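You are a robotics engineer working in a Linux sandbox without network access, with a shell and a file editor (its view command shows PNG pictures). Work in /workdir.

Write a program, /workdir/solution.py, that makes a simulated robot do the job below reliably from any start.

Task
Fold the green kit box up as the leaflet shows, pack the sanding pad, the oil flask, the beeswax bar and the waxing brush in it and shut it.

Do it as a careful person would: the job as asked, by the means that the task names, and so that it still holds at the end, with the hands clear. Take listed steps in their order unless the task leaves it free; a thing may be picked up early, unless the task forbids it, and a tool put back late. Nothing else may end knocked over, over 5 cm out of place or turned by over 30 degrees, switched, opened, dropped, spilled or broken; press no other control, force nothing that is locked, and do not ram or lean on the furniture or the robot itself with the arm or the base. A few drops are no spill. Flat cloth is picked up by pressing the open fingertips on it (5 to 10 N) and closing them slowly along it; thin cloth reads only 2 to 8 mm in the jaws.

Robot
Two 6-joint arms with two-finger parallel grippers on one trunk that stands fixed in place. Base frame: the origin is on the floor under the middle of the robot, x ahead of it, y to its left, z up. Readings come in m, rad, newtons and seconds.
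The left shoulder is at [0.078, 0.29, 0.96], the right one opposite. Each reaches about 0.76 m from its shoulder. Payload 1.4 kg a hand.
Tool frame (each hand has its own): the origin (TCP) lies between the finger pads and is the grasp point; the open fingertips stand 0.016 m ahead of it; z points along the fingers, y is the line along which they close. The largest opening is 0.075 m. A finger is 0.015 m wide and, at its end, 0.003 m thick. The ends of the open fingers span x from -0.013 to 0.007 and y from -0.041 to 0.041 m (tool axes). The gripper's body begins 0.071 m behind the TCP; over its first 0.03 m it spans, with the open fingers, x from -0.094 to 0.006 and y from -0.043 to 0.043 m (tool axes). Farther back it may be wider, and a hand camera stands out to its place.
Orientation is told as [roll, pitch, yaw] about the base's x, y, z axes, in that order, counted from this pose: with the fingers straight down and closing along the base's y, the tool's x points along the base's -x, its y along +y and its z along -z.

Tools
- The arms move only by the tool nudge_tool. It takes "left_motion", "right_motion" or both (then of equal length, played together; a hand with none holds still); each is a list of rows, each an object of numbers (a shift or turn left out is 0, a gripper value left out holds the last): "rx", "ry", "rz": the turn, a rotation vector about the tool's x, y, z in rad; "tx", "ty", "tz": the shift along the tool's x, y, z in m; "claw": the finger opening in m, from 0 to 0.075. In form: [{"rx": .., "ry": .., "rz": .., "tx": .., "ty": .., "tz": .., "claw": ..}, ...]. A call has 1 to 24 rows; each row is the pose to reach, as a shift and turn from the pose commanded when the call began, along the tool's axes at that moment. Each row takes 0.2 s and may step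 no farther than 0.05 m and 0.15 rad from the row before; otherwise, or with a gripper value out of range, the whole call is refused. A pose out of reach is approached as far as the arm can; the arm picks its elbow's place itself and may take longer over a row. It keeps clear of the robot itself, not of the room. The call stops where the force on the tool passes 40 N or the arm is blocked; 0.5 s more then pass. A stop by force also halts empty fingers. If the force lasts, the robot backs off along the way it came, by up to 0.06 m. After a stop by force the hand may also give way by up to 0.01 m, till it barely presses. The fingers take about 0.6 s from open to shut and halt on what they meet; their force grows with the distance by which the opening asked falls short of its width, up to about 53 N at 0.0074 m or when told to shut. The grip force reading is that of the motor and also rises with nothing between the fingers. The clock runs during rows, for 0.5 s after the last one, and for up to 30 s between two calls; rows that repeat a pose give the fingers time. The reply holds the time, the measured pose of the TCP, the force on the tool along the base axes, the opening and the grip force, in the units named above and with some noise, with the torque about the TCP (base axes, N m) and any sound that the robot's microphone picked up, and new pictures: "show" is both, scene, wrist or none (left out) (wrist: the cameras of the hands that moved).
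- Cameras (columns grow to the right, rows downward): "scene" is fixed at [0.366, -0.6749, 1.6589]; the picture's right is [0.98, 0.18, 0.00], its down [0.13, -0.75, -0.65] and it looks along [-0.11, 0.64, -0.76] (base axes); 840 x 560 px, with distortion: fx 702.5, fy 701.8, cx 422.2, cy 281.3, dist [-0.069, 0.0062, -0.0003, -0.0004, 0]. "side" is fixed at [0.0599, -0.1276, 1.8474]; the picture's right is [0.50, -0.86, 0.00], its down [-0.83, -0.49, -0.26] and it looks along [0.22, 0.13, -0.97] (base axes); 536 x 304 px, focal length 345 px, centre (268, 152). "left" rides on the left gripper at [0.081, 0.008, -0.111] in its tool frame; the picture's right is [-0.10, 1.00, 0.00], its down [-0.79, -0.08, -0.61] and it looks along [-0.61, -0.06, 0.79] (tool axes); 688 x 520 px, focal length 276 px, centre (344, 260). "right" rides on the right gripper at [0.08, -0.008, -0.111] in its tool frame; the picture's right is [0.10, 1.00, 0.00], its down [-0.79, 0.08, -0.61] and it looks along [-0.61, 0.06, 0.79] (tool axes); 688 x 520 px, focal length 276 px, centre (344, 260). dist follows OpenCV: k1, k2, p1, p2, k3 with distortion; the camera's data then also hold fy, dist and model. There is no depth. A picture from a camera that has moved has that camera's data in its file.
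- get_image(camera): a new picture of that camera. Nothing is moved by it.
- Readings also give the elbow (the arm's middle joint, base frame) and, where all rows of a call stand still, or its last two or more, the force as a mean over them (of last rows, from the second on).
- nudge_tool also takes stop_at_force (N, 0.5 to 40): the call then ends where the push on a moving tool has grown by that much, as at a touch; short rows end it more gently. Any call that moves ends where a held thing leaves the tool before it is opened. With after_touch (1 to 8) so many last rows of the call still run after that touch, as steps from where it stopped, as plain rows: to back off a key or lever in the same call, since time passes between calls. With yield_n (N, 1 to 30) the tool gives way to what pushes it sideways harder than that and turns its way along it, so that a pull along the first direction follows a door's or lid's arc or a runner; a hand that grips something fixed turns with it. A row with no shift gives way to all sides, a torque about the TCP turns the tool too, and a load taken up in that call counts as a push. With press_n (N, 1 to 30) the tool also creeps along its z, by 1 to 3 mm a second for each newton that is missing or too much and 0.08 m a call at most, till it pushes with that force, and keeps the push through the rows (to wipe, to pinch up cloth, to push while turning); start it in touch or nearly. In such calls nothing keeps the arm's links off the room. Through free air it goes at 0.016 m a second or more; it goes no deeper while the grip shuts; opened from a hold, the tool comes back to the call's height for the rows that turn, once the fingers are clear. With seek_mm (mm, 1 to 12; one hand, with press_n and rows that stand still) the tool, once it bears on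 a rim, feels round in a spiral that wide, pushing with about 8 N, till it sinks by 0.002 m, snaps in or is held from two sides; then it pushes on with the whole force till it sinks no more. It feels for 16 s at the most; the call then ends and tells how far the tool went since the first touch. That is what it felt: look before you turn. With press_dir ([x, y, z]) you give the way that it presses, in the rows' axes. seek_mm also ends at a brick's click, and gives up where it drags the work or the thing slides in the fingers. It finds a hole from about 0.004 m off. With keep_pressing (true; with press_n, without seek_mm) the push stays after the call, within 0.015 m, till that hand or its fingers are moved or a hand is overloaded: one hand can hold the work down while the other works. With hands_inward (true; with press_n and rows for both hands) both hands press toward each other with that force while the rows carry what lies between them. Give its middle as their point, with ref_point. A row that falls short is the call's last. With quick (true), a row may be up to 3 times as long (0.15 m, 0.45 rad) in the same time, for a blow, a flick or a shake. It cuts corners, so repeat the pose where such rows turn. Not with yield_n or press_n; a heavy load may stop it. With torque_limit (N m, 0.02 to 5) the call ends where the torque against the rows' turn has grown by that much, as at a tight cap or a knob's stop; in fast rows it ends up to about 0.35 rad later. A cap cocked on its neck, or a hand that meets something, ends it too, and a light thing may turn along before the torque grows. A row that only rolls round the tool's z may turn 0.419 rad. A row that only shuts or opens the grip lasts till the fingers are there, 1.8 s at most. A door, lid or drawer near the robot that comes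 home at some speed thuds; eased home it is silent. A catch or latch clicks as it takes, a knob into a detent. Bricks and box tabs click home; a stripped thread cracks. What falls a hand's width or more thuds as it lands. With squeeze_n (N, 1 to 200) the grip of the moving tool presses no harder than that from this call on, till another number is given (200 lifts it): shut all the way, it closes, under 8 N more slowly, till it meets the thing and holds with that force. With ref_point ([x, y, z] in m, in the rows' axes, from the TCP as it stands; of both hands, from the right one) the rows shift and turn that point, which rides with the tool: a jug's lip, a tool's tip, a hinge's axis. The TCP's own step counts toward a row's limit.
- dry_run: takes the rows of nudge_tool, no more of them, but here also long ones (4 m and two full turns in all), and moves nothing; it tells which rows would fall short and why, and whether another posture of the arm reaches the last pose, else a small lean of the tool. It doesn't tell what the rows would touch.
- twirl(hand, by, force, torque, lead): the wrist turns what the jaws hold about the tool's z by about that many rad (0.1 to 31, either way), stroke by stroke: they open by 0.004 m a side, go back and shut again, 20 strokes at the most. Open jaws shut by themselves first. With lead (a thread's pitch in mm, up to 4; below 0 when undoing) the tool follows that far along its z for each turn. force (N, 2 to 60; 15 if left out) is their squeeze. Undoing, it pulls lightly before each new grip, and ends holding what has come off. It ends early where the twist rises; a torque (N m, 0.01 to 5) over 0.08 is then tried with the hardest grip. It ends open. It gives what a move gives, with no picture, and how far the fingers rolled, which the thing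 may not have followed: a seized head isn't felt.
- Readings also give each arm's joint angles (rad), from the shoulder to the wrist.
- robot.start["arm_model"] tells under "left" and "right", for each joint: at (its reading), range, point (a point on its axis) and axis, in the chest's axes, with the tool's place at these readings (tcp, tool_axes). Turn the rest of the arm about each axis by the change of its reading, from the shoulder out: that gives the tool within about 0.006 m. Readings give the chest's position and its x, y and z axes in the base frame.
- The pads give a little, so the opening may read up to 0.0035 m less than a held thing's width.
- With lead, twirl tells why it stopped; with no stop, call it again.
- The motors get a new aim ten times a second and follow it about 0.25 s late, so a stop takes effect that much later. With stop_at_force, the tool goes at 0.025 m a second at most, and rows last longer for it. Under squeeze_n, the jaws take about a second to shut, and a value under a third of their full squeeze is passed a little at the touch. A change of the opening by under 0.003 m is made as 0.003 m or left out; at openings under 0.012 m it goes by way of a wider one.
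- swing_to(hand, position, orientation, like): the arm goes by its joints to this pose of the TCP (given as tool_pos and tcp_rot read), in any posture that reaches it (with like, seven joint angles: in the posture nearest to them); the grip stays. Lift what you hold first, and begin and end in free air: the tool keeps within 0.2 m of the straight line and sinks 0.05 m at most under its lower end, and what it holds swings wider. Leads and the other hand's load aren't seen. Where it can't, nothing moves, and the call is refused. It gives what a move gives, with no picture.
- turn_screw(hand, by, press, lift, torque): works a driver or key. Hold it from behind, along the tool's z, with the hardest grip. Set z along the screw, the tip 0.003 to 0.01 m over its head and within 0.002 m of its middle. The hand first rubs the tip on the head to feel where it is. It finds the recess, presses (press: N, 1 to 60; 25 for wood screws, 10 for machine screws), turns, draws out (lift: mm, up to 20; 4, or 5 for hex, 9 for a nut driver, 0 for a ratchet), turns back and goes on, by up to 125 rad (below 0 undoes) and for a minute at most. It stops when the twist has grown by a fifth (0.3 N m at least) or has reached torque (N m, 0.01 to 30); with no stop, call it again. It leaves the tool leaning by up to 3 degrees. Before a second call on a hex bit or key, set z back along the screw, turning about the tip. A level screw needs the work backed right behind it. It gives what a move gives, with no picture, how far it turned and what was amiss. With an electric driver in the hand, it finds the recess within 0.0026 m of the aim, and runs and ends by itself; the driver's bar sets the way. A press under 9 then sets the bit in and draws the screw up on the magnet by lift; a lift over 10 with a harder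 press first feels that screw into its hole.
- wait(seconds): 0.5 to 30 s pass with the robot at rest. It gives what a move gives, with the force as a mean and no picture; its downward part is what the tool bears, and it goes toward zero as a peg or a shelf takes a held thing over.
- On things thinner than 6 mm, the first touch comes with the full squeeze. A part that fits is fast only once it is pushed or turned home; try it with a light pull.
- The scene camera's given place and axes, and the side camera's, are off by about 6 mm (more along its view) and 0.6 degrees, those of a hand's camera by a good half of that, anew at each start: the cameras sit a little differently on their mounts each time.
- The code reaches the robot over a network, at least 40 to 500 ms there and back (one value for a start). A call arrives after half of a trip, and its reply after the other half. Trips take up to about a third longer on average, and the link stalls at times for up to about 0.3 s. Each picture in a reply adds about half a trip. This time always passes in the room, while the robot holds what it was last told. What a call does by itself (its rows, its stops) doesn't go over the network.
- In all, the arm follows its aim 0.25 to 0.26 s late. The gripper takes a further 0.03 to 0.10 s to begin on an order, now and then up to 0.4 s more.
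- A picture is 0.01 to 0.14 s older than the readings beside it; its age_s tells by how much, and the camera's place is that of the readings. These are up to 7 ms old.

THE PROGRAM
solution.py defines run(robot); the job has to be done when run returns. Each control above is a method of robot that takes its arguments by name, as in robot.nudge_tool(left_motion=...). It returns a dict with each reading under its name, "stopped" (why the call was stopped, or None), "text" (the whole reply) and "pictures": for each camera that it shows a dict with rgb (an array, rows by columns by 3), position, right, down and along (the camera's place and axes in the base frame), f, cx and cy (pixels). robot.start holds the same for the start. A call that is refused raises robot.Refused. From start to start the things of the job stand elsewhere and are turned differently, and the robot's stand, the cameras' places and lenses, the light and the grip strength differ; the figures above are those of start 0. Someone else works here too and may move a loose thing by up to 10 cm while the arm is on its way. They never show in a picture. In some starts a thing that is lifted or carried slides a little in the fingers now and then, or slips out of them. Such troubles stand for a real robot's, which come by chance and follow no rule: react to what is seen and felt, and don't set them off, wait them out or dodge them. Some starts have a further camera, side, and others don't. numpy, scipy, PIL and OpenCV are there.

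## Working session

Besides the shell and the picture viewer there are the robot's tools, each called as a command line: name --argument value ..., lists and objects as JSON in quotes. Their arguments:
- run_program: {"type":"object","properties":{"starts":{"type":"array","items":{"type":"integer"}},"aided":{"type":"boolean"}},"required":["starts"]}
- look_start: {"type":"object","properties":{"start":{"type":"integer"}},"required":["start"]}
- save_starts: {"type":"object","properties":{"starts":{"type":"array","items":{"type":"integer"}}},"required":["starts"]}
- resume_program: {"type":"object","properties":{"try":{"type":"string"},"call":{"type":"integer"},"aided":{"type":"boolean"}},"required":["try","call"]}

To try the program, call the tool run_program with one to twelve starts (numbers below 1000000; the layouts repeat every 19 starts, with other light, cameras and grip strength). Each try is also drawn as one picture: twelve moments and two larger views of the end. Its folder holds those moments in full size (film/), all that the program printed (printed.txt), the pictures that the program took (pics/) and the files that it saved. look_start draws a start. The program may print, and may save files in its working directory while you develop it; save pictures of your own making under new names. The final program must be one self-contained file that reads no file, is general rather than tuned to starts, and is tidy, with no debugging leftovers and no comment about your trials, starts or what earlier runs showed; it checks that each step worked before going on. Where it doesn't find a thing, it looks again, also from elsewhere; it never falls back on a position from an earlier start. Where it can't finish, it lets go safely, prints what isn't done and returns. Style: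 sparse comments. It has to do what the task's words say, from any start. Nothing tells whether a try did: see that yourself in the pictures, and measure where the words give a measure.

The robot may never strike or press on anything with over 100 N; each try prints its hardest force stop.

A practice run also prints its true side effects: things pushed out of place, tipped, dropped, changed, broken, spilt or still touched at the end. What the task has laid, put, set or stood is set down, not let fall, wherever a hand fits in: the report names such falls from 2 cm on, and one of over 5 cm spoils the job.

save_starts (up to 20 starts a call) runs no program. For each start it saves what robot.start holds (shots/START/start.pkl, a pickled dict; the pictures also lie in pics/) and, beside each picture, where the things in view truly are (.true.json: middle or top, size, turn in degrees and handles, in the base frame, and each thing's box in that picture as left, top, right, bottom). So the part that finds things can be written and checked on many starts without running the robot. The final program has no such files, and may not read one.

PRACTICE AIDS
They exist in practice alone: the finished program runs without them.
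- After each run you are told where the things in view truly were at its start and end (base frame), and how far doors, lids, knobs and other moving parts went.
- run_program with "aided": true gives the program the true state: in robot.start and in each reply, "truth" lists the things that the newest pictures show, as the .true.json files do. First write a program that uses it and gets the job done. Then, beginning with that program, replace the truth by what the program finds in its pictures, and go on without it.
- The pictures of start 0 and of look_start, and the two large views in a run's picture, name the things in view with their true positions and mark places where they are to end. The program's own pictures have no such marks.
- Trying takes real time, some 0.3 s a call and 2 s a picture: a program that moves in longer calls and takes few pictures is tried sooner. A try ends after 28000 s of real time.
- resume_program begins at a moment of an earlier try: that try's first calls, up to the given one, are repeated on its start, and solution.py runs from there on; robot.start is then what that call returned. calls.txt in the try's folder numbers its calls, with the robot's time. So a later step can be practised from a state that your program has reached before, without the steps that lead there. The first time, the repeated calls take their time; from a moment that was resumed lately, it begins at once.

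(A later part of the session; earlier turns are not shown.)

```bash
cd /workdir; cat src/fold.py
```

```text
# ---------------------------------------------------------------- folding
CREASE = 1.2  # N m that a metre of crease resists with


def resistance(name, angle, rest):
    """The moment of a crease that is bent on from where it rests. A side's ears come down on the flat walls and must bend too."""
    return CREASE * PANELS[name].width * (np.clip((angle - rest) / (12 + 0.9 * rest), 0, 1) + name.endswith('side') * np.interp(angle, (130, 145), (0, 1)))


def hand_axes(F, tilt, lean, roll, skew=0):
    """Pointing at a panel that lies flat in F, tilted over its crease and leaning along it; at roll 0 the jaws close across it."""
    return F[:3, :3] @ turn(EY, -tilt) @ turn(EZ, skew) @ turn(EX, -lean) @ turn(EZ, roll) @ tool(-EZ, x=EY)


def finger_points(claw, side):
    sides = (1, -1) if side == 0 else (side,)
    return np.vstack([(EDGES + [0, claw / 2, 0]) * [1, s, 1] for s in sides])


def against(box, name, R, along, overlap, side=0, back=0.0, flank=True):
    """The pose in which a finger of the shut hand (side 0: both) touches a panel's outer face, its tip that far from the free edge,
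    and the place on the panel where it touches. With flank, a panel that has not come upright yet is met by the finger's flank on its edge.
    """
    F, panel = box.frames[name], PANELS[name]
    out, normal = F[:3, 0], F[:3, 2]
    edge = apply(F, (panel.length, along, -CARD / 2))
    if flank and normal[2] > 0:
        tip, away = edge - EZ * min(overlap, edge[2] - TABLE - 0.001), np.cross(F[:3, 1], EZ)
    else:
        tip, away = edge - overlap * out, -normal
    T = at_point(R, tip, (0.002, 0, TIP_Z))
    p = (apply(T, finger_points(0, side)) - edge) @ F[:3, :3]
    depth = p[:, 2] / -(away @ normal)
    reach = p[:, 0] + depth * (away @ out)
    on = (reach < 0.001) & (p[:, 1] + along > panel.low[1]) & (p[:, 1] + along < panel.high[1])
    first = np.argmax(np.where(on, depth, -1 - reach))
    return shifted(T, away * (back + depth[first])), (panel.length + reach[first], along + p[first, 1])


def pushing(box, name, T, load):
    """A step that pushes a panel on; while that lies low, also toward its crease so that its edge stays on the finger."""
    F = box.frames[name]
    return Step(T, 0.0, -F[:3, 0] * np.interp(F[2, 2], (0.3, 0.8), (0.5, 6.0)) * (load > 0), box=box, normal=F[:3, 2], load=load, slant=F[:3, 2])


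def hold_steps(box, option, force=20.0):
    name, spot, heading, lean, roll = option
    R = turn(EZ, heading) @ turn(EY, lean) @ turn(EZ, roll) @ DOWN
    own = (0.007 if R[2, 0] < 0 else -0.003, 0, TIP_Z)
    return [Step(at_point(R, apply(box.frames[name], (*spot, 0)) + EZ * CARD / 2, own), 0.0, -force * EZ, own)]


def hold_options(hand, box, holds):
    options = []
    for rank, (name, spot) in enumerate(holds):
        way = BASES[hand] - apply(box.frames[name], (*spot, 0))
        home = deg(np.arctan2(way[1], way[0]))
        options += [(0.4 * rank + (swing / 60) ** 2 + ((lean - 38) / 16) ** 2 + (roll % 180 != 0) * 0.3, (name, spot, round(home + swing), lean, roll))
                    for swing, lean, roll in product(range(-80, 81, 20), (15, 28, 38, 46), range(0, 360, 45))]
    return options


def approach(rig, hand, pose_of, claw):
    """Travels to a pose close to the work, looks from there, and makes up for what that shows."""
    rig.travel(hand, pose_of(), claw)
    rig.sight.loosen(0.002)
    if not rig.look(hand) and not rig.look('scene', 'side'):
        raise Setback('the box is not where it was')
    rig.follow(hand, [Step(pose_of())], limit=3)


def take_hold(rig, hand, hold):
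    def step(tipped=False):
        rig.sight.tipped = tipped
        return hold_steps(rig.box, hold)[0]

    approach(rig, hand, lambda: shifted(step().T, 0.012 * EZ), 0.0)
    above, last = step().T, step(hold[0] == 'lid')
    down = [Step(T) for T in line(shifted(above, 0.006 * EZ), last.T, 0.007)]
    rig.ease(hand, down + [Step(last.T, 0.0, last.push * part, last.point) for part in (0.2, 0.5, 0.8, 1, 1)])
    rig.holder, rig.holding, rig.held = hand, last, hold[:2]


def let_go(rig):
    hand, step, tipped = rig.holder, rig.holding, rig.sight.tipped
    rig.holder, rig.sight.tipped = None, False
    if hand:
        rig.send({hand: [Step(step.T, 0.0, step.push * part, step.point) for part in (0.6, 0.3, 0)]})
        rig.withdraw(hand, 0.03 + 0.025 * tipped)


def swept_card(boxes):
    """Points on the edges of the panels that move from box to box, as spheres that may be passed more closely than an arm."""
    pts = [np.zeros((0, 3))]
    for a, b in zip(boxes, boxes[1:]):
        change = {name: b.angles[name] - angle for name, angle in a.angles.items()}
        moving = [any(abs(change[link]) > 3 for link in lineage(name)) for name in NAMES]
        for t in np.linspace(0, 1, int(sum(map(abs, change.values())) / 8) + 2):
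            frames = list(a.folded({name: a.angles[name] + t * by for name, by in change.items()}).frames.values())
            pts += [apply(frames[i], EDGE_AT[EDGE_PANEL == i][::2]) for i in np.flatnonzero(moving)]
    pts = np.vstack(pts)
    return np.c_[pts, np.full(len(pts), -0.005)]


def assign(rig, what, options, steps_of, holds):
    """Chooses which hand does a job and how, and has the other one hold the box down. Each new try varies the choice."""
    rig.sight.tipped = holds[0][0] == 'lid'
    box, plans = rig.box, []
    options = [(dislike + rig.tries * rig.dice.random(), option) for dislike, option in options]
    if rig.holder and rig.held in holds:
        hand = other(rig.holder)
        option, cost = rig.choose(hand, options, steps_of, rig.spheres(rig.holder))
        if option is not None and gaps_between(rig.spheres(rig.holder), swept_card([step.box for step in steps_of(option)])).min() > 0.012:
            plans.append((cost - 3, hand, option, None))
    for hand in HANDS:
        option, cost = rig.choose(hand, options, steps_of, None, min([HOPELESS] + [plan[0] for plan in plans]))
        if option is None:
            continue
        helper, card = other(hand), swept_card([step.box for step in steps_of(option)])
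        busy = np.vstack([rig.swept(hand, steps_of(option)), card])
        hold, _ = rig.choose(helper, hold_options(helper, box, holds), lambda o: hold_steps(box, o), busy, 400)
        if hold is None:
            continue
        steps = hold_steps(box, hold)
        option, cost = rig.choose(hand, options, steps_of, rig.swept(helper, steps))
        if option is not None:
            plans.append((cost + rig.cost(helper, steps, card) + 0.4 * holds.index(hold[:2]), hand, option, hold))
    if not plans:
        raise Trouble(f'no way to {what}')
    cost, hand, option, hold = min(plans, key=lambda plan: plan[0])
    if hold:
        rig.sight.tipped = bool(rig.holder) and rig.held[0] == 'lid'
        let_go(rig)
        if gaps_between(rig.spheres(hand), rig.swept(other(hand), hold_steps(box, hold))).min() < 0.08:
            rig.travel(hand, home_pose(hand))
        take_hold(rig, other(hand), hold)
    rig.planned(hand, what, (option, hold), cost, lambda _: steps_of(option))
    return hand, option


def peel(rig, names, places, holds, down=14.0, squeeze=8.0, inward=6.0):
    """Lifts a low panel's edge: one fingertip rests on the card inside the crease, the other pinches the edge up."""
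    length = sum(PANELS[name].length for name in names)
    rest = sum(rig.box.angles[name] for name in names)

    def grip(option, angle, inside=min(0.016, 0.069 - length), pin=None):
        along, lean, roll, skew, _ = option
        H = rig.box.crease(names[0])
        span = np.array([inside + length * np.cos(rad(angle)) + 0.005 * (angle == 0), length * np.sin(rad(angle))])
        R = hand_axes(H, deg(np.arctan2(span[1], span[0])) - 3, lean, roll, skew)
        width = min(OPEN, np.linalg.norm(span) / np.cos(rad(skew)))
        own = np.array([0.007 if R[2, 0] < -0.02 else -0.003, np.sign(-R[:, 1] @ H[:3, 0]) * width / 2, TIP_Z])
        pin = apply(H, (-inside, along, CARD / 2)) if pin is None else pin
        point = own * [1, np.interp(angle, (0, 6), (0.3, 1)), 1] + R[2] * span[1]
        push = -down * EZ - inward * H[:3, 0] * np.interp(angle, (0, 50), (1, 0.8))
        return Step(at_point(R, pin, own), width, push, point, rig.box.folded({name: (rest + angle) / len(names) for name in names})), own

    options = [(i * 0.2 + (lean / 25) ** 2 + (skew / 7) ** 2 + ((50 - top) / 12) ** 2, (along, lean, roll, skew, top))
               for (i, along), lean, roll, skew, top in product(enumerate(places), (0, 15, -15, 28, -28, 38, -38), (0, 180), (0, 10, -10, 18, -18), (50, 43, 36, 29))]
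    hand, option = assign(rig, 'lift the ' + names[-1], options, lambda o: [grip(o, angle)[0] for angle in (0, o[-1])], holds)
    arm, top = rig.arms[hand], option[-1]
    approach(rig, hand, lambda: shifted(grip(option, 0)[0].T, (0.012 + length * np.sin(rad(rest))) * EZ), grip(option, 0)[0].claw)
    start, own = grip(option, 0)
    rig.follow(hand, [Step(shifted(start.T, z * EZ)) for z in (0.005, 0.003)], limit=3)
    rig.send({hand: [Step(start.T, None, -part * down * EZ, start.point) for part in (0.15, 0.4, 0.7, 1)] + [start]}, rest=1)
    rig.trace(hand, start)
    rig.send({hand: [Step(start.T, 0.0, start.push, start.point)]}, squeeze_n=squeeze)
    rig.trace(hand, start)
    pin = apply(arm.pose, own * [1, arm.width / start.claw, 1])
    pin[2] = TABLE + CARD
    inside = max(0.0, arm.width * np.cos(rad(option[3])) - length + 0.002)
    for angles in np.array_split(np.linspace(0, top, top // 3)[1:], 2):
        steps = [grip(option, angle, inside, pin)[0] for angle in angles]
        rig.send({hand: [Step(step.T, None, step.push, step.point) for step in steps]})
        rig.trace(hand, steps[-1])
        if arm.width < length - 0.012:
            break
    last = steps[-1]
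    rig.send({hand: [Step(last.T, OPEN, -0.6 * down * EZ, own)] * 2}, squeeze_n=200)
    rig.ease(hand, [Step(last.T, None, -0.3 * down * EZ, own), Step(last.T), Step(shifted(last.T, 0.015 * EZ))])
    rig.sight.expect({names[-1]: kept_angle(rest + angles[-1] - 4)}, 6)


def overhang(R, F):
    """How far the shut fingers' flank that faces the crease hangs over."""
    p = finger_points(0, 0) @ R.T
    low, high = p[p[:, 2] < p[:, 2].min() + 0.005], p[p[:, 2] < p[:, 2].min() + 0.025]
    return deg(np.arctan2((low @ F[:3, 0]).min() - (high @ F[:3, 0]).min(), 0.02))


def fold_over(rig, name, top, places, holds):
    """Pushes a raised panel over with the shut fingers, then lets it spring back to what it keeps."""
    panel = PANELS[name]
    rig.sight.tipped = holds[0][0] == 'lid'
    H, rest = rig.box.crease(name), rig.box.angles[name]
    deep = 0.3 * panel.length
    first = min(deep, panel.length * np.sin(rad(rest)) - 0.001)

    def push(option, angle, back=0.0):
        along, tilt, lean, roll = option
        now = rig.box.folded({name: angle})
        overlap = np.interp(angle, (55, 90), (first, deep))
        T, (out, _) = against(now, name, hand_axes(H, tilt, lean, roll), along, overlap, back=back)
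        return pushing(now, name, T, (back <= 0) * resistance(name, angle + 1, rest) / max(out, panel.length - overlap))

    def press(angle, share=1.0):
        step = push(option, angle)
        return Step(step.T, 0.0, share * step.load * step.normal, box=step.box)

    hang = {pose: overhang(hand_axes(H, *pose), H) for pose in product((-25, -15, -5, 5, 15, 25), (0, 15, -15, 30, -30, 42, -42), range(0, 360, 45))}
    options = [(i * 0.2 + (max(0, h + 5) / 12) ** 2 + (pose[0] / 30) ** 2 + (pose[1] / 30) ** 2 + (pose[2] % 90 != 0) * 0.3, (along, *pose))
               for i, along in enumerate(places) for pose, h in hang.items() if h < 45]
    hand, option = assign(rig, 'fold the ' + name, options, lambda o: [push(o, rest, 0.008), push(o, 80), push(o, top)], holds)
    approach(rig, hand, lambda: shifted(push(option, rest, 0.008).T, 0.008 * EZ), 0.0)
    rig.follow(hand, [Step(push(option, rest, 0.006).T)] * 2, limit=3)
    angles, free = np.linspace(rest, top, int((top - rest) / 9) + 2), rig.arms[hand].bias
    rig.follow(hand, [push(option, angle) for angle in angles[angles < 85]])
    rig.arms[hand].bias = free
    rig.follow(hand, [press(angle, 0.85) for angle in np.r_[angles[angles >= 85], top, top]], 8)
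    kept = kept_angle(top)
    rig.ease(hand, [press(angle, max(0, 0.6 - i / 10)) for i, angle in enumerate(np.linspace(top, kept - 10, 12))] + [push(option, kept - 10, 0.006)], rows=8)
    rig.sight.expect({name: kept}, 6)
    rig.withdraw(hand)


def fold_ear(rig, name, holds, top=157):
    """One finger sweeps the ear in, the other backs the side wall, and the jaws close the fold."""
    rest, upward = rig.box.angles[name], np.sign(rig.box.crease(name)[2, 1])

    def touch(option, angle, back=0.0):
        tilts, lean, side = option
        wall = rig.box.frames[PANELS[name].parent]
        tilt = rad(np.interp(angle, (20, 110), tilts))
        R = tool(-wall[:3, 0] * np.cos(tilt) - wall[:3, 2] * np.sin(tilt), y=side * wall[:3, 2]) @ turn(EY, lean)
        overlap = np.interp(angle, (80, 150), (0.016, 0.026))
        return against(rig.box.folded({name: angle}), name, R, -0.009 * upward, overlap, side, back, flank=False)

    def push(option, angle, back=0.0):
        T, side, wall = touch(option, angle, back)[0], option[2], rig.box.frames[PANELS[name].parent]
        behind = (apply(T, finger_points(0, -side)[::4]) - wall[:3, 3]) @ wall[:3, :3]
        claw = np.clip(behind[behind[:, 0] < 0.053, 2].max() + CARD / 2 + np.interp(angle, (90, 130), (0.006, 0)), 0, OPEN) if angle > 15 else 0.0
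        return Step(T @ frame(p=(0, -side * claw / 2, 0)), claw, box=rig.box.folded({name: angle}))

    def tipping(option, angle):
        """A touch high up and near the crease would tip the side wall instead of turning the ear."""
        out, along = touch(option, angle)[1]
        return (0.027 + upward * along) / max(out, 0.005) * np.cos(rad(angle))

    options = [((first / 25) ** 2 + (last / 8) ** 2 + (lean / 25) ** 2 + sum((tipping(option, angle) / 0.9) ** 4 for angle in (25, 50)), option)
               for first, last, lean, side in product((-10, 0, 15, 30), (0, 8, 16), (0, 12, -12, 24, -24, 34, -34), (1, -1))
               for option in [((first, last), lean, side)]]
    hand, option = assign(rig, 'fold the ' + name, options, lambda o: [push(o, rest, 0.012), push(o, 50), push(o, 100), push(o, top)], holds)
    approach(rig, hand, lambda: push(option, rest, 0.012).T, 0.0)
    angles = np.linspace(rest, top, int((top - rest) / 15) + 2)
    rig.follow(hand, [push(option, angle) for angle in angles] + [push(option, top)], limit=6)
    kept = kept_angle(top)
    rig.ease(hand, [push(option, angle) for angle in np.linspace(top, kept - 8, 10)])
    rig.sight.expect({name: kept}, 6)
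    rig.sight.doubt([PANELS[name].parent], 3)
    rig.withdraw(hand, 0.05)


FRONT = ('front wall', 'wall top', 'inner wall')
LOCKED = {'front wall': 90, 'wall top': 85, 'inner wall': 95, 'left side': 89, 'right side': 89, 'left front ear': 90, 'right front ear': 90}
HEEL = np.array([-0.085, 0, -0.071])


def astride(rig, option, height, claw, down=0.0):
    """The jaws round the end of the double wall, the hand leaning so far that its heel lies on the wall's top."""
    lean, roll = option
    H, box = rig.box.crease('front wall'), rig.box.folded(LOCKED)
    ahead = hand_axes(H, 0, 0, roll)[:, 0]
    T = at_point(tool(-EZ, x=ahead) @ turn(EY, lean), apply(H, (-0.004, 0, height)) + 0.066 * ahead)
    return Step(T, claw, -down * EZ - 2 * H[:3, 0], HEEL, box.folded(dict.fromkeys(FRONT, 0)))


TUNE = dict(hook=68, wall=86, hook2=66, over=0, lim=5, flat=8, low=0.7)


def roll_front(rig, holds):
    """Bends the inner wall into a hook, pushes the front wall up by it, and rolls it over the ears."""
    box = rig.box
    H = box.crease('front wall')
    wall, hook = box.angles['front wall'], box.angles['wall top'] + box.angles['inner wall']
    rest = wall + hook
    first = min(0.012, apply(box.frames['inner wall'], (0.052, 0, -CARD / 2))[2] - TABLE - 0.001)
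    U = TUNE
    # the front wall's angle, the wall top's and the inner wall's, and the share of their strength that wall and hook resist with
    path = np.array([(wall, box.angles['wall top'], box.angles['inner wall'], 0, 0)] + [row for row in (
        (U['flat'] + 2, 16, 24, 0.9, 0.9), (U['flat'], U['hook'] * 0.4, U['hook'] * 0.6, U['low'], 1), (25, U['hook'] * 0.39, U['hook'] * 0.58, 1, 0.95), (U['wall'], U['hook2'] * 0.4, U['hook2'] * 0.6, 1, 0.85),
        (U['wall'] + 1, 30, 70, 0.9, 1.2), (88, 45, 95, 0.9, 1.3), (90, 90, 90, 0.9, 1)) if sum(row[:3]) > rest + 10 and row[0] > wall - 5])

    def state(total):
        row = [np.interp(total, path[:, :3].sum(1), column) for column in path.T]
        return rig.box.folded(dict(zip(FRONT, row))), np.array(row[3:])

    def push(option, total, back=0.0):
        along, tilt, lean, roll, steep, _ = option
        now, shares = state(total)
        R = hand_axes(H, np.interp(total, (40, 70, 90, 145, 185, 225, 270), (tilt, U['over'], U['over'], -steep, -steep, -8, 8)), lean, roll)
        side = np.sign(-R[:, 1] @ H[:3, 0])
        T, (out, _) = against(now, 'inner wall', R, along, np.interp(total, (40, 75), (first, 0.012)), side, back, flank=total < 90)
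        claw = np.interp(total, (105, 140), (0, 0.058))
        if total > 145:
            claw = min(0.058, trailing_gap(now, T, side) + np.interp(total, (175, 200), (0.005, 0)))
        touch = apply(now.frames['inner wall'], (out, along, 0))
        levers = np.array([np.cross(-H[:3, 1], touch - apply(now.frames[name], (x, along, 0))) for name, x in (('front wall', 0), ('wall top', 0.0035))])
        force = np.linalg.lstsq(np.vstack([levers, 0.004 * np.eye(3)]), np.r_[shares * CREASE * 0.18, 0, 0, 0], rcond=None)[0]
        force = force * np.interp(total, (200, 250), (1, 0)) - np.interp(total, (200, 235, 270), (0, 5, 3)) * EZ
        force -= now.frames['front wall'][:3, 0] * max(0, np.interp(total, (60, 90), (6.5, 0)) + force @ now.frames['front wall'][:3, 0]) * (total < 90)
        return Step(T @ frame(p=(0, -side * claw / 2, 0)), claw, force * (back <= 0), (0, side * claw / 2, TIP_Z), now)

    def trailing_gap(now, T, side):
        F = now.frames['front wall']
        p = (apply(T, finger_points(0, -side)) - F[:3, 3]) @ F[:3, :3]
        way = -side * T[:3, 1] @ F[:3, :3]
        gap = (p[:, 2] + CARD / 2) / -way[2]
        reach = p[:, 0] + gap * way[0]
        return max(0.0, gap[reach < max(0.0545, reach.min() + 0.001)].max())

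    def steps_of(option):
        rolling = [push(option, rest, 0.008)] + [push(option, total) for total in (80, 144, 180, 220, 266) if total > rest]
        return rolling + [astride(rig, (option[-1], option[3]), 0.01, 0.012, 20)]

    options = [(((0.055 - along) / 0.02) ** 2 + ((tilt + 15) / 12) ** 2 + (lean / 18) ** 2 + ((28 - steep) / 8) ** 2 + (22 - heel) / 2,
                (along * np.cos(rad(roll)), tilt, lean, roll, steep, heel))
               for along, tilt, lean, roll, steep, heel in product((0.055, 0.04, 0.025), (-15, -5, 5, 15), (0, 12, -12, 24, -24), (0, 180), (28, 20), (22, 19))]
    hand, option = assign(rig, 'fold the front wall', options, steps_of, holds)
    approach(rig, hand, lambda: shifted(push(option, rest, 0.008).T, 0.008 * EZ), push(option, rest).claw)
    rig.follow(hand, [Step(push(option, rest, 0.006).T)] * 2, limit=3)
    totals = np.linspace(270, rest, int((270 - rest) / 9) + 2)[::-1]
    rig.follow(hand, [push(option, total) for total in totals], limit=U['lim'])
    rig.send({hand: [Step(push(option, 270).T, 0.0)]}, rest=4, squeeze_n=40)
    rig.trace(hand, push(option, 270))
    rig.mark('rolled')
    seat_tabs(rig, hand, (option[-1], option[3]))


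def seat_tabs(rig, hand, option):
    """Presses the wall's top down with the heel of the hand while the jaws pinch the tabs into their slots."""
    arm = rig.arms[hand]

    def pressing(claw, down, rise=0.0):
        return astride(rig, option, apply(inv(rig.box.crease('front wall')), tip_of(arm.pose))[2] + rise, claw, down)

    arm.bias, rig.sounds = np.zeros(6), []
    rig.send({hand: [Step(T, 0.022) for T in line(arm.pose, astride(rig, option, 0.02, 0).T, 0.01, 0.06)]}, rest=1, squeeze_n=200)
    rig.follow(hand, [astride(rig, option, 0.018, 0.016), astride(rig, option, 0.016, 0.012)], limit=4)
    for downs in ((6, 13, 19, 24), (18, 27), (18, 30)):
        for down in downs:
            rig.send({hand: [pressing(0.012, down)]}, rest=1)
            rig.trace(hand, pressing(0.012, down))
        rig.send({hand: [pressing(0.0, down)]}, rest=2)
        rig.trace(hand, pressing(0.0, 24))
        rig.send({hand: [pressing(0.016, down)]}, rest=2)
        rig.trace(hand, pressing(0.016, 24))
        if 'click' in rig.sounds:
            break
    rig.ease(hand, [pressing(0.03, down) for down in (24, 16, 8, 0)] + [pressing(0.03, 0, 0.01)])
    rig.sight.expect(LOCKED, 1)
    rig.travel(hand, home_pose(hand))


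def raise_back(rig, holds):
    """Takes the flap loosely between the jaws, stands the back wall up by it, and lays the lid back again."""
    rest = rig.box.angles['flap']

    def held(option, angle):
        along, first, last, end, flip = option
        now = rig.box.folded({'back wall': angle, 'lid': np.interp(angle, (0, 20), (0, 4)), 'flap': np.interp(angle, (0, 30, 90), (max(rest, 36), 25, end))})
        F = now.frames['flap']
        R = tool(F[:3, :3] @ turn(EZ, np.interp(angle, (20, 85), (first, last))) @ -EX, y=flip * F[:3, 2])
        return Step(at_point(R, apply(F, (0.024, along, 0)), (0.002, 0, TIP_Z)), 0.006, box=now)

    def under(option, back):
        R, H = held(option, 0).T[:3, :3], rig.box.crease('flap')
        edge = PANELS['flap'].length * np.cos(rad(rest))
        return Step(at_point(R, apply(H, (edge - 0.014 + back, option[0], 0.003)), (0.002, -np.sign(R[2, 1]) * 0.012, TIP_Z)), 0.024, box=rig.box)

    options = [((first / 30) ** 2 + ((last - first) / 50) ** 2 + (along / 0.06) ** 2 + ((15 - end) / 30) ** 2, (along, first, last, end, flip))
               for along, first, last, end, flip in product((0, 0.03, -0.03, 0.05, -0.05), (0, 15, -15, 30, -30, 45, -45), range(-60, 61, 15), (15, 0, -15), (1, -1))]
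    hand, option = assign(rig, 'raise the back wall', options, lambda o: [under(o, 0.025), under(o, 0)] + [held(o, angle) for angle in (10, 45, 70, 90)], holds)
    approach(rig, hand, lambda: shifted(under(option, 0.025).T, 0.01 * EZ), 0.024)
    rig.follow(hand, [under(option, back) for back in (0.022, 0.012, 0.0, 0.0)], limit=3)
    rig.send({hand: [Step(shifted(under(option, 0).T, 0.008 * EZ), 0.012), held(option, 3)]}, rest=1)
    rig.trace(hand, held(option, 3))
    for start, end in ((3, 60), (60, 94), (94, 20), (20, 0)):
        rig.send({hand: [held(option, angle) for angle in np.linspace(start, end, abs(end - start) // 5 + 2)[1:]]})
        rig.trace(hand, held(option, end))
    rig.ease(hand, [held(option, angle) for angle in np.linspace(0, 20, 6)])
    rig.send({hand: [Step(held(option, 20).T @ frame(p=-back * EZ), 0.03) for back in (0, 0, 0.015, 0.03, 0.045)]})
    rig.sight.expect({'back wall': 18, 'lid': 0, 'flap': 18}, 4)
```

```bash
cd /workdir; cat src/job.py src/shut.py src/dev.py src/p1.py src/p2.py
```

```text
# ---------------------------------------------------------------- the job
ON_BASE = [('base', spot) for spot in ((0, -0.03), (0, 0.03), (0, -0.05), (0, 0.05), (0, 0), (0.04, 0), (-0.04, 0))]
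ON_LID = [('lid', spot) for spot in ((0.02, 0), (0, 0), (0.02, 0.03), (0.02, -0.03), (0.05, 0), (-0.015, 0))]
ON_RIM = [('wall top', (0.0035, along)) for along in (0, 0.04, -0.04, 0.07, -0.07)]
ALL_CAMERAS = ('scene', 'side') + HANDS


def any_angle(name, top=130):
    return [{name: angle} for angle in range(-12, top, 3)]


def inspect(rig, choices):
    """Measures some folds; where the box is not seen at its place, it is sought anew."""
    for _ in range(3):
        rig.sight.loosen(0.002)
        if rig.sight.settle(rig.pictures(*ALL_CAMERAS), choices):
            rig.checked(choices)
            return
        rig.clear()
        find_box(rig, rig.pictures(*ALL_CAMERAS))
    raise Trouble('the box is not to be seen')


def persist(rig, what, done, action, choices, tries=6):
    """Repeats an action till the pictures show that it has worked."""
    for rig.tries in range(tries):
        if done():
            return
        try:
            action()
        except Setback as why:
            say('SETBACK', why)
            rig.clear()
        inspect(rig, choices)
    if not done():
        raise Trouble(f'could not {what}')


def fold_panel(rig, name, top, enough, places, holds):
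    def action():
        if rig.box.angles[name] < 9:
            peel(rig, [name], places, holds)
        else:
            fold_over(rig, name, top, places, holds)
    persist(rig, 'fold the ' + name, lambda: rig.box.angles[name] > enough, action, [any_angle(name)], 8)


def far_first(rig, part):
    return sorted((f'left {part}', f'right {part}'), key=lambda name: -rig.box.frames[name][0, 3])


def fold_sides(rig):
    for name in far_first(rig, 'side'):
        fold_panel(rig, name, 161, 80, [0, 0.03, -0.03, 0.055, -0.055], ON_BASE)


def fold_ears(rig, end):
    for name in far_first(rig, end + ' ear')[::-1]:
        persist(rig, 'fold the ' + name, lambda: rig.box.angles[name] > 76, lambda: fold_ear(rig, name, ON_BASE), [any_angle(name)], 4)


def fold_front(rig):
    def total():
        return sum(rig.box.angles[name] for name in FRONT)
    persist(rig, 'lift the inner wall', lambda: total() > 9, lambda: peel(rig, FRONT[1:], [0, 0.012, -0.012], ON_BASE), [any_angle('inner wall', 50)])
    rig.mark('peeled')
    shapes = [dict(zip(FRONT, angles)) for angles in product((0, 15, 30, 45, 60, 75, 90), (0, 20, 45, 85), (15, 35, 55, 75, 95, 112))]
    persist(rig, 'fold the front wall', lambda: total() > 262, lambda: roll_front(rig, ON_BASE), [shapes], 3)


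def fold_back(rig):
    def action():
        if rig.box.angles['flap'] < 9:
            peel(rig, ['flap'], [0, 0.03, -0.03, 0.05, -0.05], ON_BASE)
        else:
            raise_back(rig, ON_BASE)
    persist(rig, 'raise the back wall', lambda: rig.box.angles['back wall'] > 9, action, [any_angle('back wall', 60), any_angle('flap', 60)])


def fold_lid(rig):
    for name in far_first(rig, 'wing'):
        fold_panel(rig, name, 168, 84, [0, 0.015, -0.015], ON_LID)
    rig.mark('wings')
    fold_panel(rig, 'flap', 100, 42, [0, 0.02, -0.02, 0.045, -0.045], ON_LID)
    let_go(rig)
    for hand in HANDS:
        rig.travel(hand, home_pose(hand))
    inspect(rig, [any_angle('back wall', 60)])


def get_ready(rig):
    pictures = [rig.sight.prepare(name, data) for name, data in rig.robot.start['pictures'].items()]
    find_box(rig, pictures)
    rig.leaflet = find_leaflet(rig, pictures)
    for hand in HANDS:
        rig.travel(hand, home_pose(hand))
    rig.look('scene', 'side')
    for hand in HANDS:
        calibrate(rig, hand)
        rig.travel(hand, home_pose(hand))


# ---------------------------------------------------------------- shutting
def shut_lid(rig, holds, span=0.07, pin=0.01):
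    """One hand pushes the lid over and holds it ajar on both fingertips, the other tucks the flap in."""
    wall, lid, kept = (rig.box.angles[name] for name in ('back wall', 'lid', 'flap'))
    rest = wall + lid

    def state(total, flap=kept):
        upright = min(wall + total - rest, np.interp(total, (140, 160), (90, 87)))
        return rig.box.folded({'back wall': upright, 'lid': total - upright, 'flap': flap})

    def push(option, total, back=0.0, more=0.0):
        along, tilt, lean, roll, low, last = option
        now = state(total)
        R = hand_axes(now.crease('back wall'), min(-last, max(total - 180, np.interp(total, (60, 110), (-tilt, -low)))), lean, roll)
        side = np.sign(-R[:, 1] @ now.crease('back wall')[:3, 0])
        overlap = np.interp(total, (45, 95), (0.02, PANELS['lid'].length - span - pin))
        T, (out, _) = against(now, 'lid', R, along, overlap, side, back, flank=total < 65)
        claw = np.interp(total, (60, 100), (0, span))
        inward = now.frames['lid'][:3, 2]
        pinning = np.interp(total - 180 + low, (0, 10), (0, 9))
        turning = max(0.0, resistance('lid', total, rest) - pinning * pin) / (out + PANELS['back wall'].length * (total < 90)) + more
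        point = (0.002, side * claw / 2 * (turning - pinning) / (turning + pinning + 1e-9), TIP_Z)
        return Step(T @ frame(p=(0, -side * claw / 2, 0)), claw, turning * inward + pinning * unit(inward - EZ), point, now)

    options = [((along / 0.03) ** 2 + ((tilt - 50) / 15) ** 2 + (lean / 25) ** 2 + ((45 - low) / 8) ** 2 + last / 10, (along, tilt, lean, roll, low, last))
               for along, tilt, lean, roll, low, last in product((0, 0.025, -0.025), (50, 40), (0, 15, -15, 30, -30), (0, 180), (45, 38), (0, 10, 20))]
    hand, option = assign(rig, 'shut the lid', options, lambda o: [push(o, rest, 0.01)] + [push(o, a) for a in (45, 65, 90, 120, 145, 165, 180) if a > rest], holds)
    helper = other(hand)
    approach(rig, hand, lambda: push(option, rest, 0.012).T, 0.0)
    marks = [rest] + [a for a in (55, 80, 100, 120, 133, 145) if a > rest + 6]
    for a, b in zip(marks, marks[1:]):
        rig.send({hand: [push(option, c) for c in np.linspace(a, b, int((b - a) / 5) + 1)[1:]]}); rig.trace(hand, push(option, b)); rig.arms[hand].make_up(0.5, 2)
    rig.sight.expect({name: state(145).angles[name] for name in ('back wall', 'lid')}, 4)
    rig.snap('scene', *HANDS); rig.mark('half')
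    let_go(rig)
    rig.trace(hand, push(option, 145))

    def tuck(option, total, flap, back=0.0):
        along, tilt, lean, roll = option
        now = state(total, flap)
        T, (out, _) = against(now, 'flap', hand_axes(now.crease('front wall'), -tilt, lean, roll), along, 0.014, back=back, flank=False)
        return Step(T, 0.0, now.frames['flap'][:3, 2] * resistance('flap', flap, kept) / 0.03, box=now)
    options = [((along / 0.025) ** 2 + ((tilt - 35) / 20) ** 2 + (lean / 30) ** 2 + (roll % 90 != 0) * 0.3, (along, tilt, lean, roll))
               for along, tilt, lean, roll in product((0, 0.02, -0.02), (45, 35, 25, 15, 5), (0, 15, -15, 30, -30, 42, -42), range(0, 360, 45))]
    grip, cost = rig.choose(helper, options, lambda o: [tuck(o, 155, kept, 0.012), tuck(o, 160, 100)], rig.swept(hand, [push(option, a) for a in (155, 165)]))
    rig.planned(helper, 'tuck', grip, cost, lambda o: [tuck(o, 155, kept, 0.012), tuck(o, 160, 100)])
    way = rig.box.crease('front wall')[:3, 0]
    rig.travel(helper, shifted(tuck(grip, 155, kept, 0.012).T, 0.04 * way), 0.0)
    rig.send({hand: [push(option, a) for a in (148, 151, 153, 155)]}); rig.trace(hand, push(option, 155))
    rig.sight.expect({name: state(155).angles[name] for name in ('back wall', 'lid')}, 4)
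    rig.sight.loosen(0.006); rig.look('scene', helper); rig.snap(hand)
    total = rig.box.angles['back wall'] + rig.box.angles['lid']
    rig.follow(helper, [tuck(grip, total, kept, b) for b in (0.012, 0.004, 0.0)], limit=3)
    rig.mark('ready')
    for t, flap in zip((155, 155, 155, 156, 158, 161, 164), (kept + 12, 78, 88, 97, 101, 100, 99)):
        steps = {helper: [tuck(grip, t + (total - 155) * (t < 157), flap)], hand: [push(option, t, more=2 * (t > 157))]}
        rig.send(steps); rig.trace(helper, steps[helper][0]); rig.trace(hand, steps[hand][0]); rig.arms[helper].make_up(0.6, 4)
    rig.snap('scene', *HANDS)
    last = steps[helper][0]
    rig.ease(helper, [Step(shifted(last.T, d * (way + 0.5 * EZ))) for d in (0, 0.005, 0.015, 0.03, 0.05)]); rig.trace(helper, last)
    rig.send({hand: [push(option, b, more=4) for b in (168, 172, 176, 180)]}); rig.trace(hand, push(option, 180))
    s = push(option, 182, more=10)
    rig.ease(hand, [s]); rig.trace(hand, s); rig.snap('scene', other(hand)); rig.mark('pressed')
    rig.send({hand: [Step(s.T, None, f * s.push, s.point) for f in (0.6, 0.3, 0)] + [Step(shifted(s.T, z * EZ)) for z in (0.01, 0.03, 0.06)]}); rig.trace(hand, s)
    rig.peek()
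    for h in HANDS: rig.travel(h, home_pose(h))
    rig.snap('scene'); say(rig.status())
    rig.robot.wait(seconds=20); rig.snap('scene', *HANDS); say(rig.status())

import pickle, base64, zlib, time
np.set_printoptions(precision=1, suppress=True, linewidth=170)
LOG = None
def say(*a): print(*a, file=LOG, flush=True) if LOG else print(*a)
def short(n): return ''.join(w[0] for w in n.split()) if ' ' in n else n[:2]
EDGE = {(372, 185): .165}
class Spy:
    def __init__(self, robot, g): self.robot, self.g, self.start, self.Refused = robot, g, robot.start, robot.Refused; self.cmd = {h: g.arms[h].cmd for h in HANDS}
    def get_image(self, **k): r = self.robot.get_image(**k); self.g.seen(r); return r
    def wait(self, **k): r = self.robot.wait(**k); self.g.seen(r); return r
    def swing_to(self, **k):
        r = self.robot.swing_to(**k); self.g.seen(r); h = k['hand']; say('  SWING', h, r['stopped'])
        self.cmd[h] = read_pose({h + '_tool_pos': k['position'], h + '_tcp_rot': k['orientation']}, h); return r
    def nudge_tool(self, **k):
        rows = {h: [(self.cmd[h] @ frame(expm([w['r' + c] for c in 'xyz']), [w['t' + c] for c in 'xyz']), w.get('claw')) for w in k[h + '_motion']] for h in HANDS if h + '_motion' in k}
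        r = self.robot.nudge_tool(**k); self.g.seen(r)
        for h in rows: self.cmd[h] = read_pose(r, h) if r['stopped'] else rows[h][-1][0]
        self.g.record.append(dict(call=self.g.calls, rows=rows, opt={a: b for a, b in k.items() if 'motion' not in a}, reply={a: b for a, b in r.items() if a != 'pictures'}))
        if r['stopped']:
            self.cmd = {h: read_pose(r, h) for h in HANDS}
            say('  STOPPED', r['stopped'])
            for h in rows: say('  STOP call', self.g.calls, h, 'rows', len(rows[h]), 'q', deg(ik(h, read_pose(r, h))[0]), 'last', deg(ik(h, rows[h][-1][0])[0]))
        return r
def dump(g):
    d = {k: v for k, v in g.__dict__.items() if k not in ('robot', 'reply', 'arms', 'sight', 'holding', 'log', 'record')}
    s = g.holding
    d.update(arm_dicts={h: dict(a.__dict__) for h, a in g.arms.items()}, sight_dict={k: v for k, v in g.sight.__dict__.items() if k not in ('arms', 'known', 'last')}, hold_state=s and (s.T, s.claw, s.push, s.point))
    return pickle.dumps(d)
def restore(g, data):
    g.__dict__.update(pickle.loads(data))
    g.arms = {h: Arm.__new__(Arm) for h in HANDS}; g.sight = Sight.__new__(Sight)
    g.sight.__dict__.update(g.__dict__.pop('sight_dict'), arms=g.arms, known=(None, None))
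    for h, d in g.__dict__.pop('arm_dicts').items(): g.arms[h].__dict__.update(d, x=g.sight.x[Sight.PARTS[h]])
    s = g.__dict__.pop('hold_state'); g.holding = s and Step(*s)
    return g
class DevRig(Rig):
    parts = 1; verbose = True; blind = False; help = True; tries = 0; dice = np.random.default_rng(0)
    def __init__(self, robot, state=None):
        self.calls = 0; self.true = dict.fromkeys(PANELS, 0.0); self.things = {}; self.log = []
        if state: restore(self, zlib.decompress(base64.b64decode(state))); self.sounds = []; self.reply = robot.start
        else: Rig.__init__(self, robot)
        self.record = []; self.robot = Spy(robot, self)
        self.calls -= 1; self.seen(robot.start)
    def mark(self, name):
        open(f'ck_{name}_{self.calls}.txt', 'w').write(base64.b64encode(zlib.compress(dump(self))).decode())
        say('MARK', name, self.calls, 't', self.time, self.status())
    def seen(self, r):
        self.calls += 1; self.time = r.get('time', getattr(self, 'time', 0))
        if 'click' in r['text'] or 'thud' in r['text']: say('  SOUND', [l for l in r['text'].split('\n') if 'click' in l or 'thud' in l])
        for x in r.get('truth') or []:
            if 'now' in x: self.true[x['name'][14:].replace('lid wing', 'wing').replace('lid flap', 'flap')] = x['now']
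            else: self.things[x['name']] = x
        t = {x['name'][14:]: x for x in r.get('truth') or []}
        if 'back wall' not in t and not self.sight.tipped and 'centre' in t.get('lid flap', {}):
            b = rad(np.arange(0, 92, 0.5)); l, f = rad(self.true['lid']), rad(self.true['flap']); B = self.true_pose(); c = apply(inv(B), t['lid flap']['centre'])
            z = 0.0015 + .053 * np.sin(b) + .1378 * np.sin(b + l) + .0222 * np.sin(b + l + f); y = -.0741 - .053 * np.cos(b) - .1378 * np.cos(b + l) - .0222 * np.cos(b + l + f)
            self.true['back wall'] = deg(b[np.argmin((z - c[2]) ** 2 + (y - c[1]) ** 2)])
    def true_pose(self):
        b = self.things['green kit box']
        return frame(turn(EZ, b['yaw'] + 180), (*b['centre'][:2], TABLE))
    def peek(self):
        self.sight.expect({k: v for k, v in self.true.items() if k != 'base'}, 1.0)
        if self.blind: B = self.true_pose(); self.sight.x[56:59] = B[0, 3], B[1, 3], np.arctan2(B[1, 0], B[0, 0])
    def status(self):
        if 'green kit box' not in self.things: return ''
        b = self.things['green kit box']
        return ' '.join(f'{short(k)}={v:.0f}' for k, v in self.true.items() if abs(v) > 1.5) + f" | {b['centre'][0]:.3f} {b['centre'][1]:.3f} {b['yaw']:.0f}" + (f" tilt {b['tilt']}" if b['tilt'] else '')
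    def belief(self):
        b = self.box
        return ' '.join(f'{short(k)}={v:.0f}' for k, v in b.angles.items() if abs(v) > 1.5) + f" | {b.pose[0, 3]:.3f} {b.pose[1, 3]:.3f} {deg(wrap(self.sight.x[58] + np.pi)):.0f}"
    def trace(self, h, s):
        if self.verbose:
            a = self.arms[h]; B = self.box.pose[:3, :3]
            want = ' '.join(f'{short(k)}:{v:.0f}' for k, v in s.box.angles.items() if abs(v - self.box.angles[k]) > 2) if s.box else ''
            say(f'   {self.calls} {h[0]} {want} err', (apply(a.pose, s.point) - apply(s.T, s.point)) @ B * 1000, 'load', a.load(a.spring - a.q) @ B, f'w {a.width * 1000:.0f}/{-1 if s.claw is None else s.claw * 1000:.0f} g {a.grip:.0f}', self.status())
    def held_state(self):
        if self.holder:
            a = self.arms[self.holder]; say('   holder', self.holder, 'tip err', (apply(a.pose, self.holding.point) - apply(self.holding.T, self.holding.point)) * 1000, 'load', a.load(a.spring - a.q), 'F', a.force)
    def planned(self, hand, what, option, cost, steps_of):
        tight = {}; reach = 0; self.held_state()
        for s in steps_of(option):
            c, q = self.reach_cost(hand, s.T); reach = max(reach, c); self.room_cost(hand, s, q, self.spheres(other(hand)))
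            for k, v in self.tight.items(): tight[k] = min(v, tight.get(k, 1))
        say(f'{hand[0]} {what}', str(option).replace('np.float64', ''), f'cost {cost:.1f} reach {reach:.1f}', {k: round(v * 1000) for k, v in tight.items() if v < 0})
    def pictures(self, *cams):
        out = Rig.pictures(self, *cams)
        for i, p in enumerate(out): self.log.append(dict(cam=p.camera, call=self.calls - len(out) + 1 + i, state=zlib.compress(dump(self))))
        return out
    def look(self, *cams):
        tips = {h: apply(inv(self.box.pose), tip_of(self.arms[h].pose)) for h in cams if h in HANDS}
        f = max(self.sight.fit(picture) for picture in self.pictures(*cams))
        say(f'  {self.calls} look', *cams, f'{f:.2f}', *[(apply(inv(self.box.pose), tip_of(self.arms[h].pose)) - t) * 1000 for h, t in tips.items()], self.errors())
        return f > 0.6
    def errors(self):
        if 'green kit box' not in self.things: return ''
        B = self.true_pose(); b = self.box
        return ('' if self.sight.tipped else f'pose {(b.pose[:2, 3] - B[:2, 3]) * 1000} {deg(wrap(self.sight.x[58] - np.arctan2(B[1, 0], B[0, 0]))):.1f} ') + ' '.join(f'{short(k)}:{b.angles[k]:.0f}/{v:.0f}' for k, v in self.true.items() if abs(v - b.angles[k]) > 3.5)
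    def checked(self, choices):
        names = list(choices[-1][0]); sc = np.array(self.sight.scores); b = self.box
        far = np.array([max(abs(g[n] - b.angles[n]) for n in names) > 9 for g in choices[-1]])
        bad = [n for c in choices for n in c[0] if abs(self.true[n] - b.angles[n]) > 7]
        say('=>', self.calls, self.status(), f'|| margin {sc.max() - sc[far].max():.0f}', self.errors(), 'BADEST' if bad else '')
        if bad and self.help: self.sight.expect({n: self.true[n] for n in bad}, 3)
    def travel(self, h, T, claw=None):
        Rig.travel(self, h, T, claw)
        if self.travel_cost > 12: say(f'  TRAVEL {h} cost {self.travel_cost:.0f}')
    def snap(self, *cams): self.pictures(*cams)
def run(robot):
    global LOG
    LOG = open('log.txt', 'w')
    g = DevRig(robot, STATE)
    try: play(g)
    except Trouble as e: say('TROUBLE', e); print('TROUBLE', e)
    finally:
        say('END', g.calls, g.time, g.status())
        pickle.dump(g.log, open('log.pkl', 'wb')); pickle.dump((g.record, {h: a.__dict__ for h, a in g.arms.items()}), open('record.pkl', 'wb'))
STATE = None

STAGES=[('cal',lambda g: g.blind or get_ready(g)),('sides',fold_sides),('frontears',lambda g:fold_ears(g,'front')),('tray',fold_front),('backears',lambda g:fold_ears(g,'back')),
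        ('back',fold_back),('folded',fold_lid),('shut',lambda g:shut_lid(g,ON_RIM))]
def stages(g,first,last):
    names=[n for n,_ in STAGES]
    for n,f in STAGES[names.index(first):names.index(last)+1]: f(g); g.mark(n)
def play(g): stages(g,'cal','shut')
def play(g): stages(g,'cal','backears')
```

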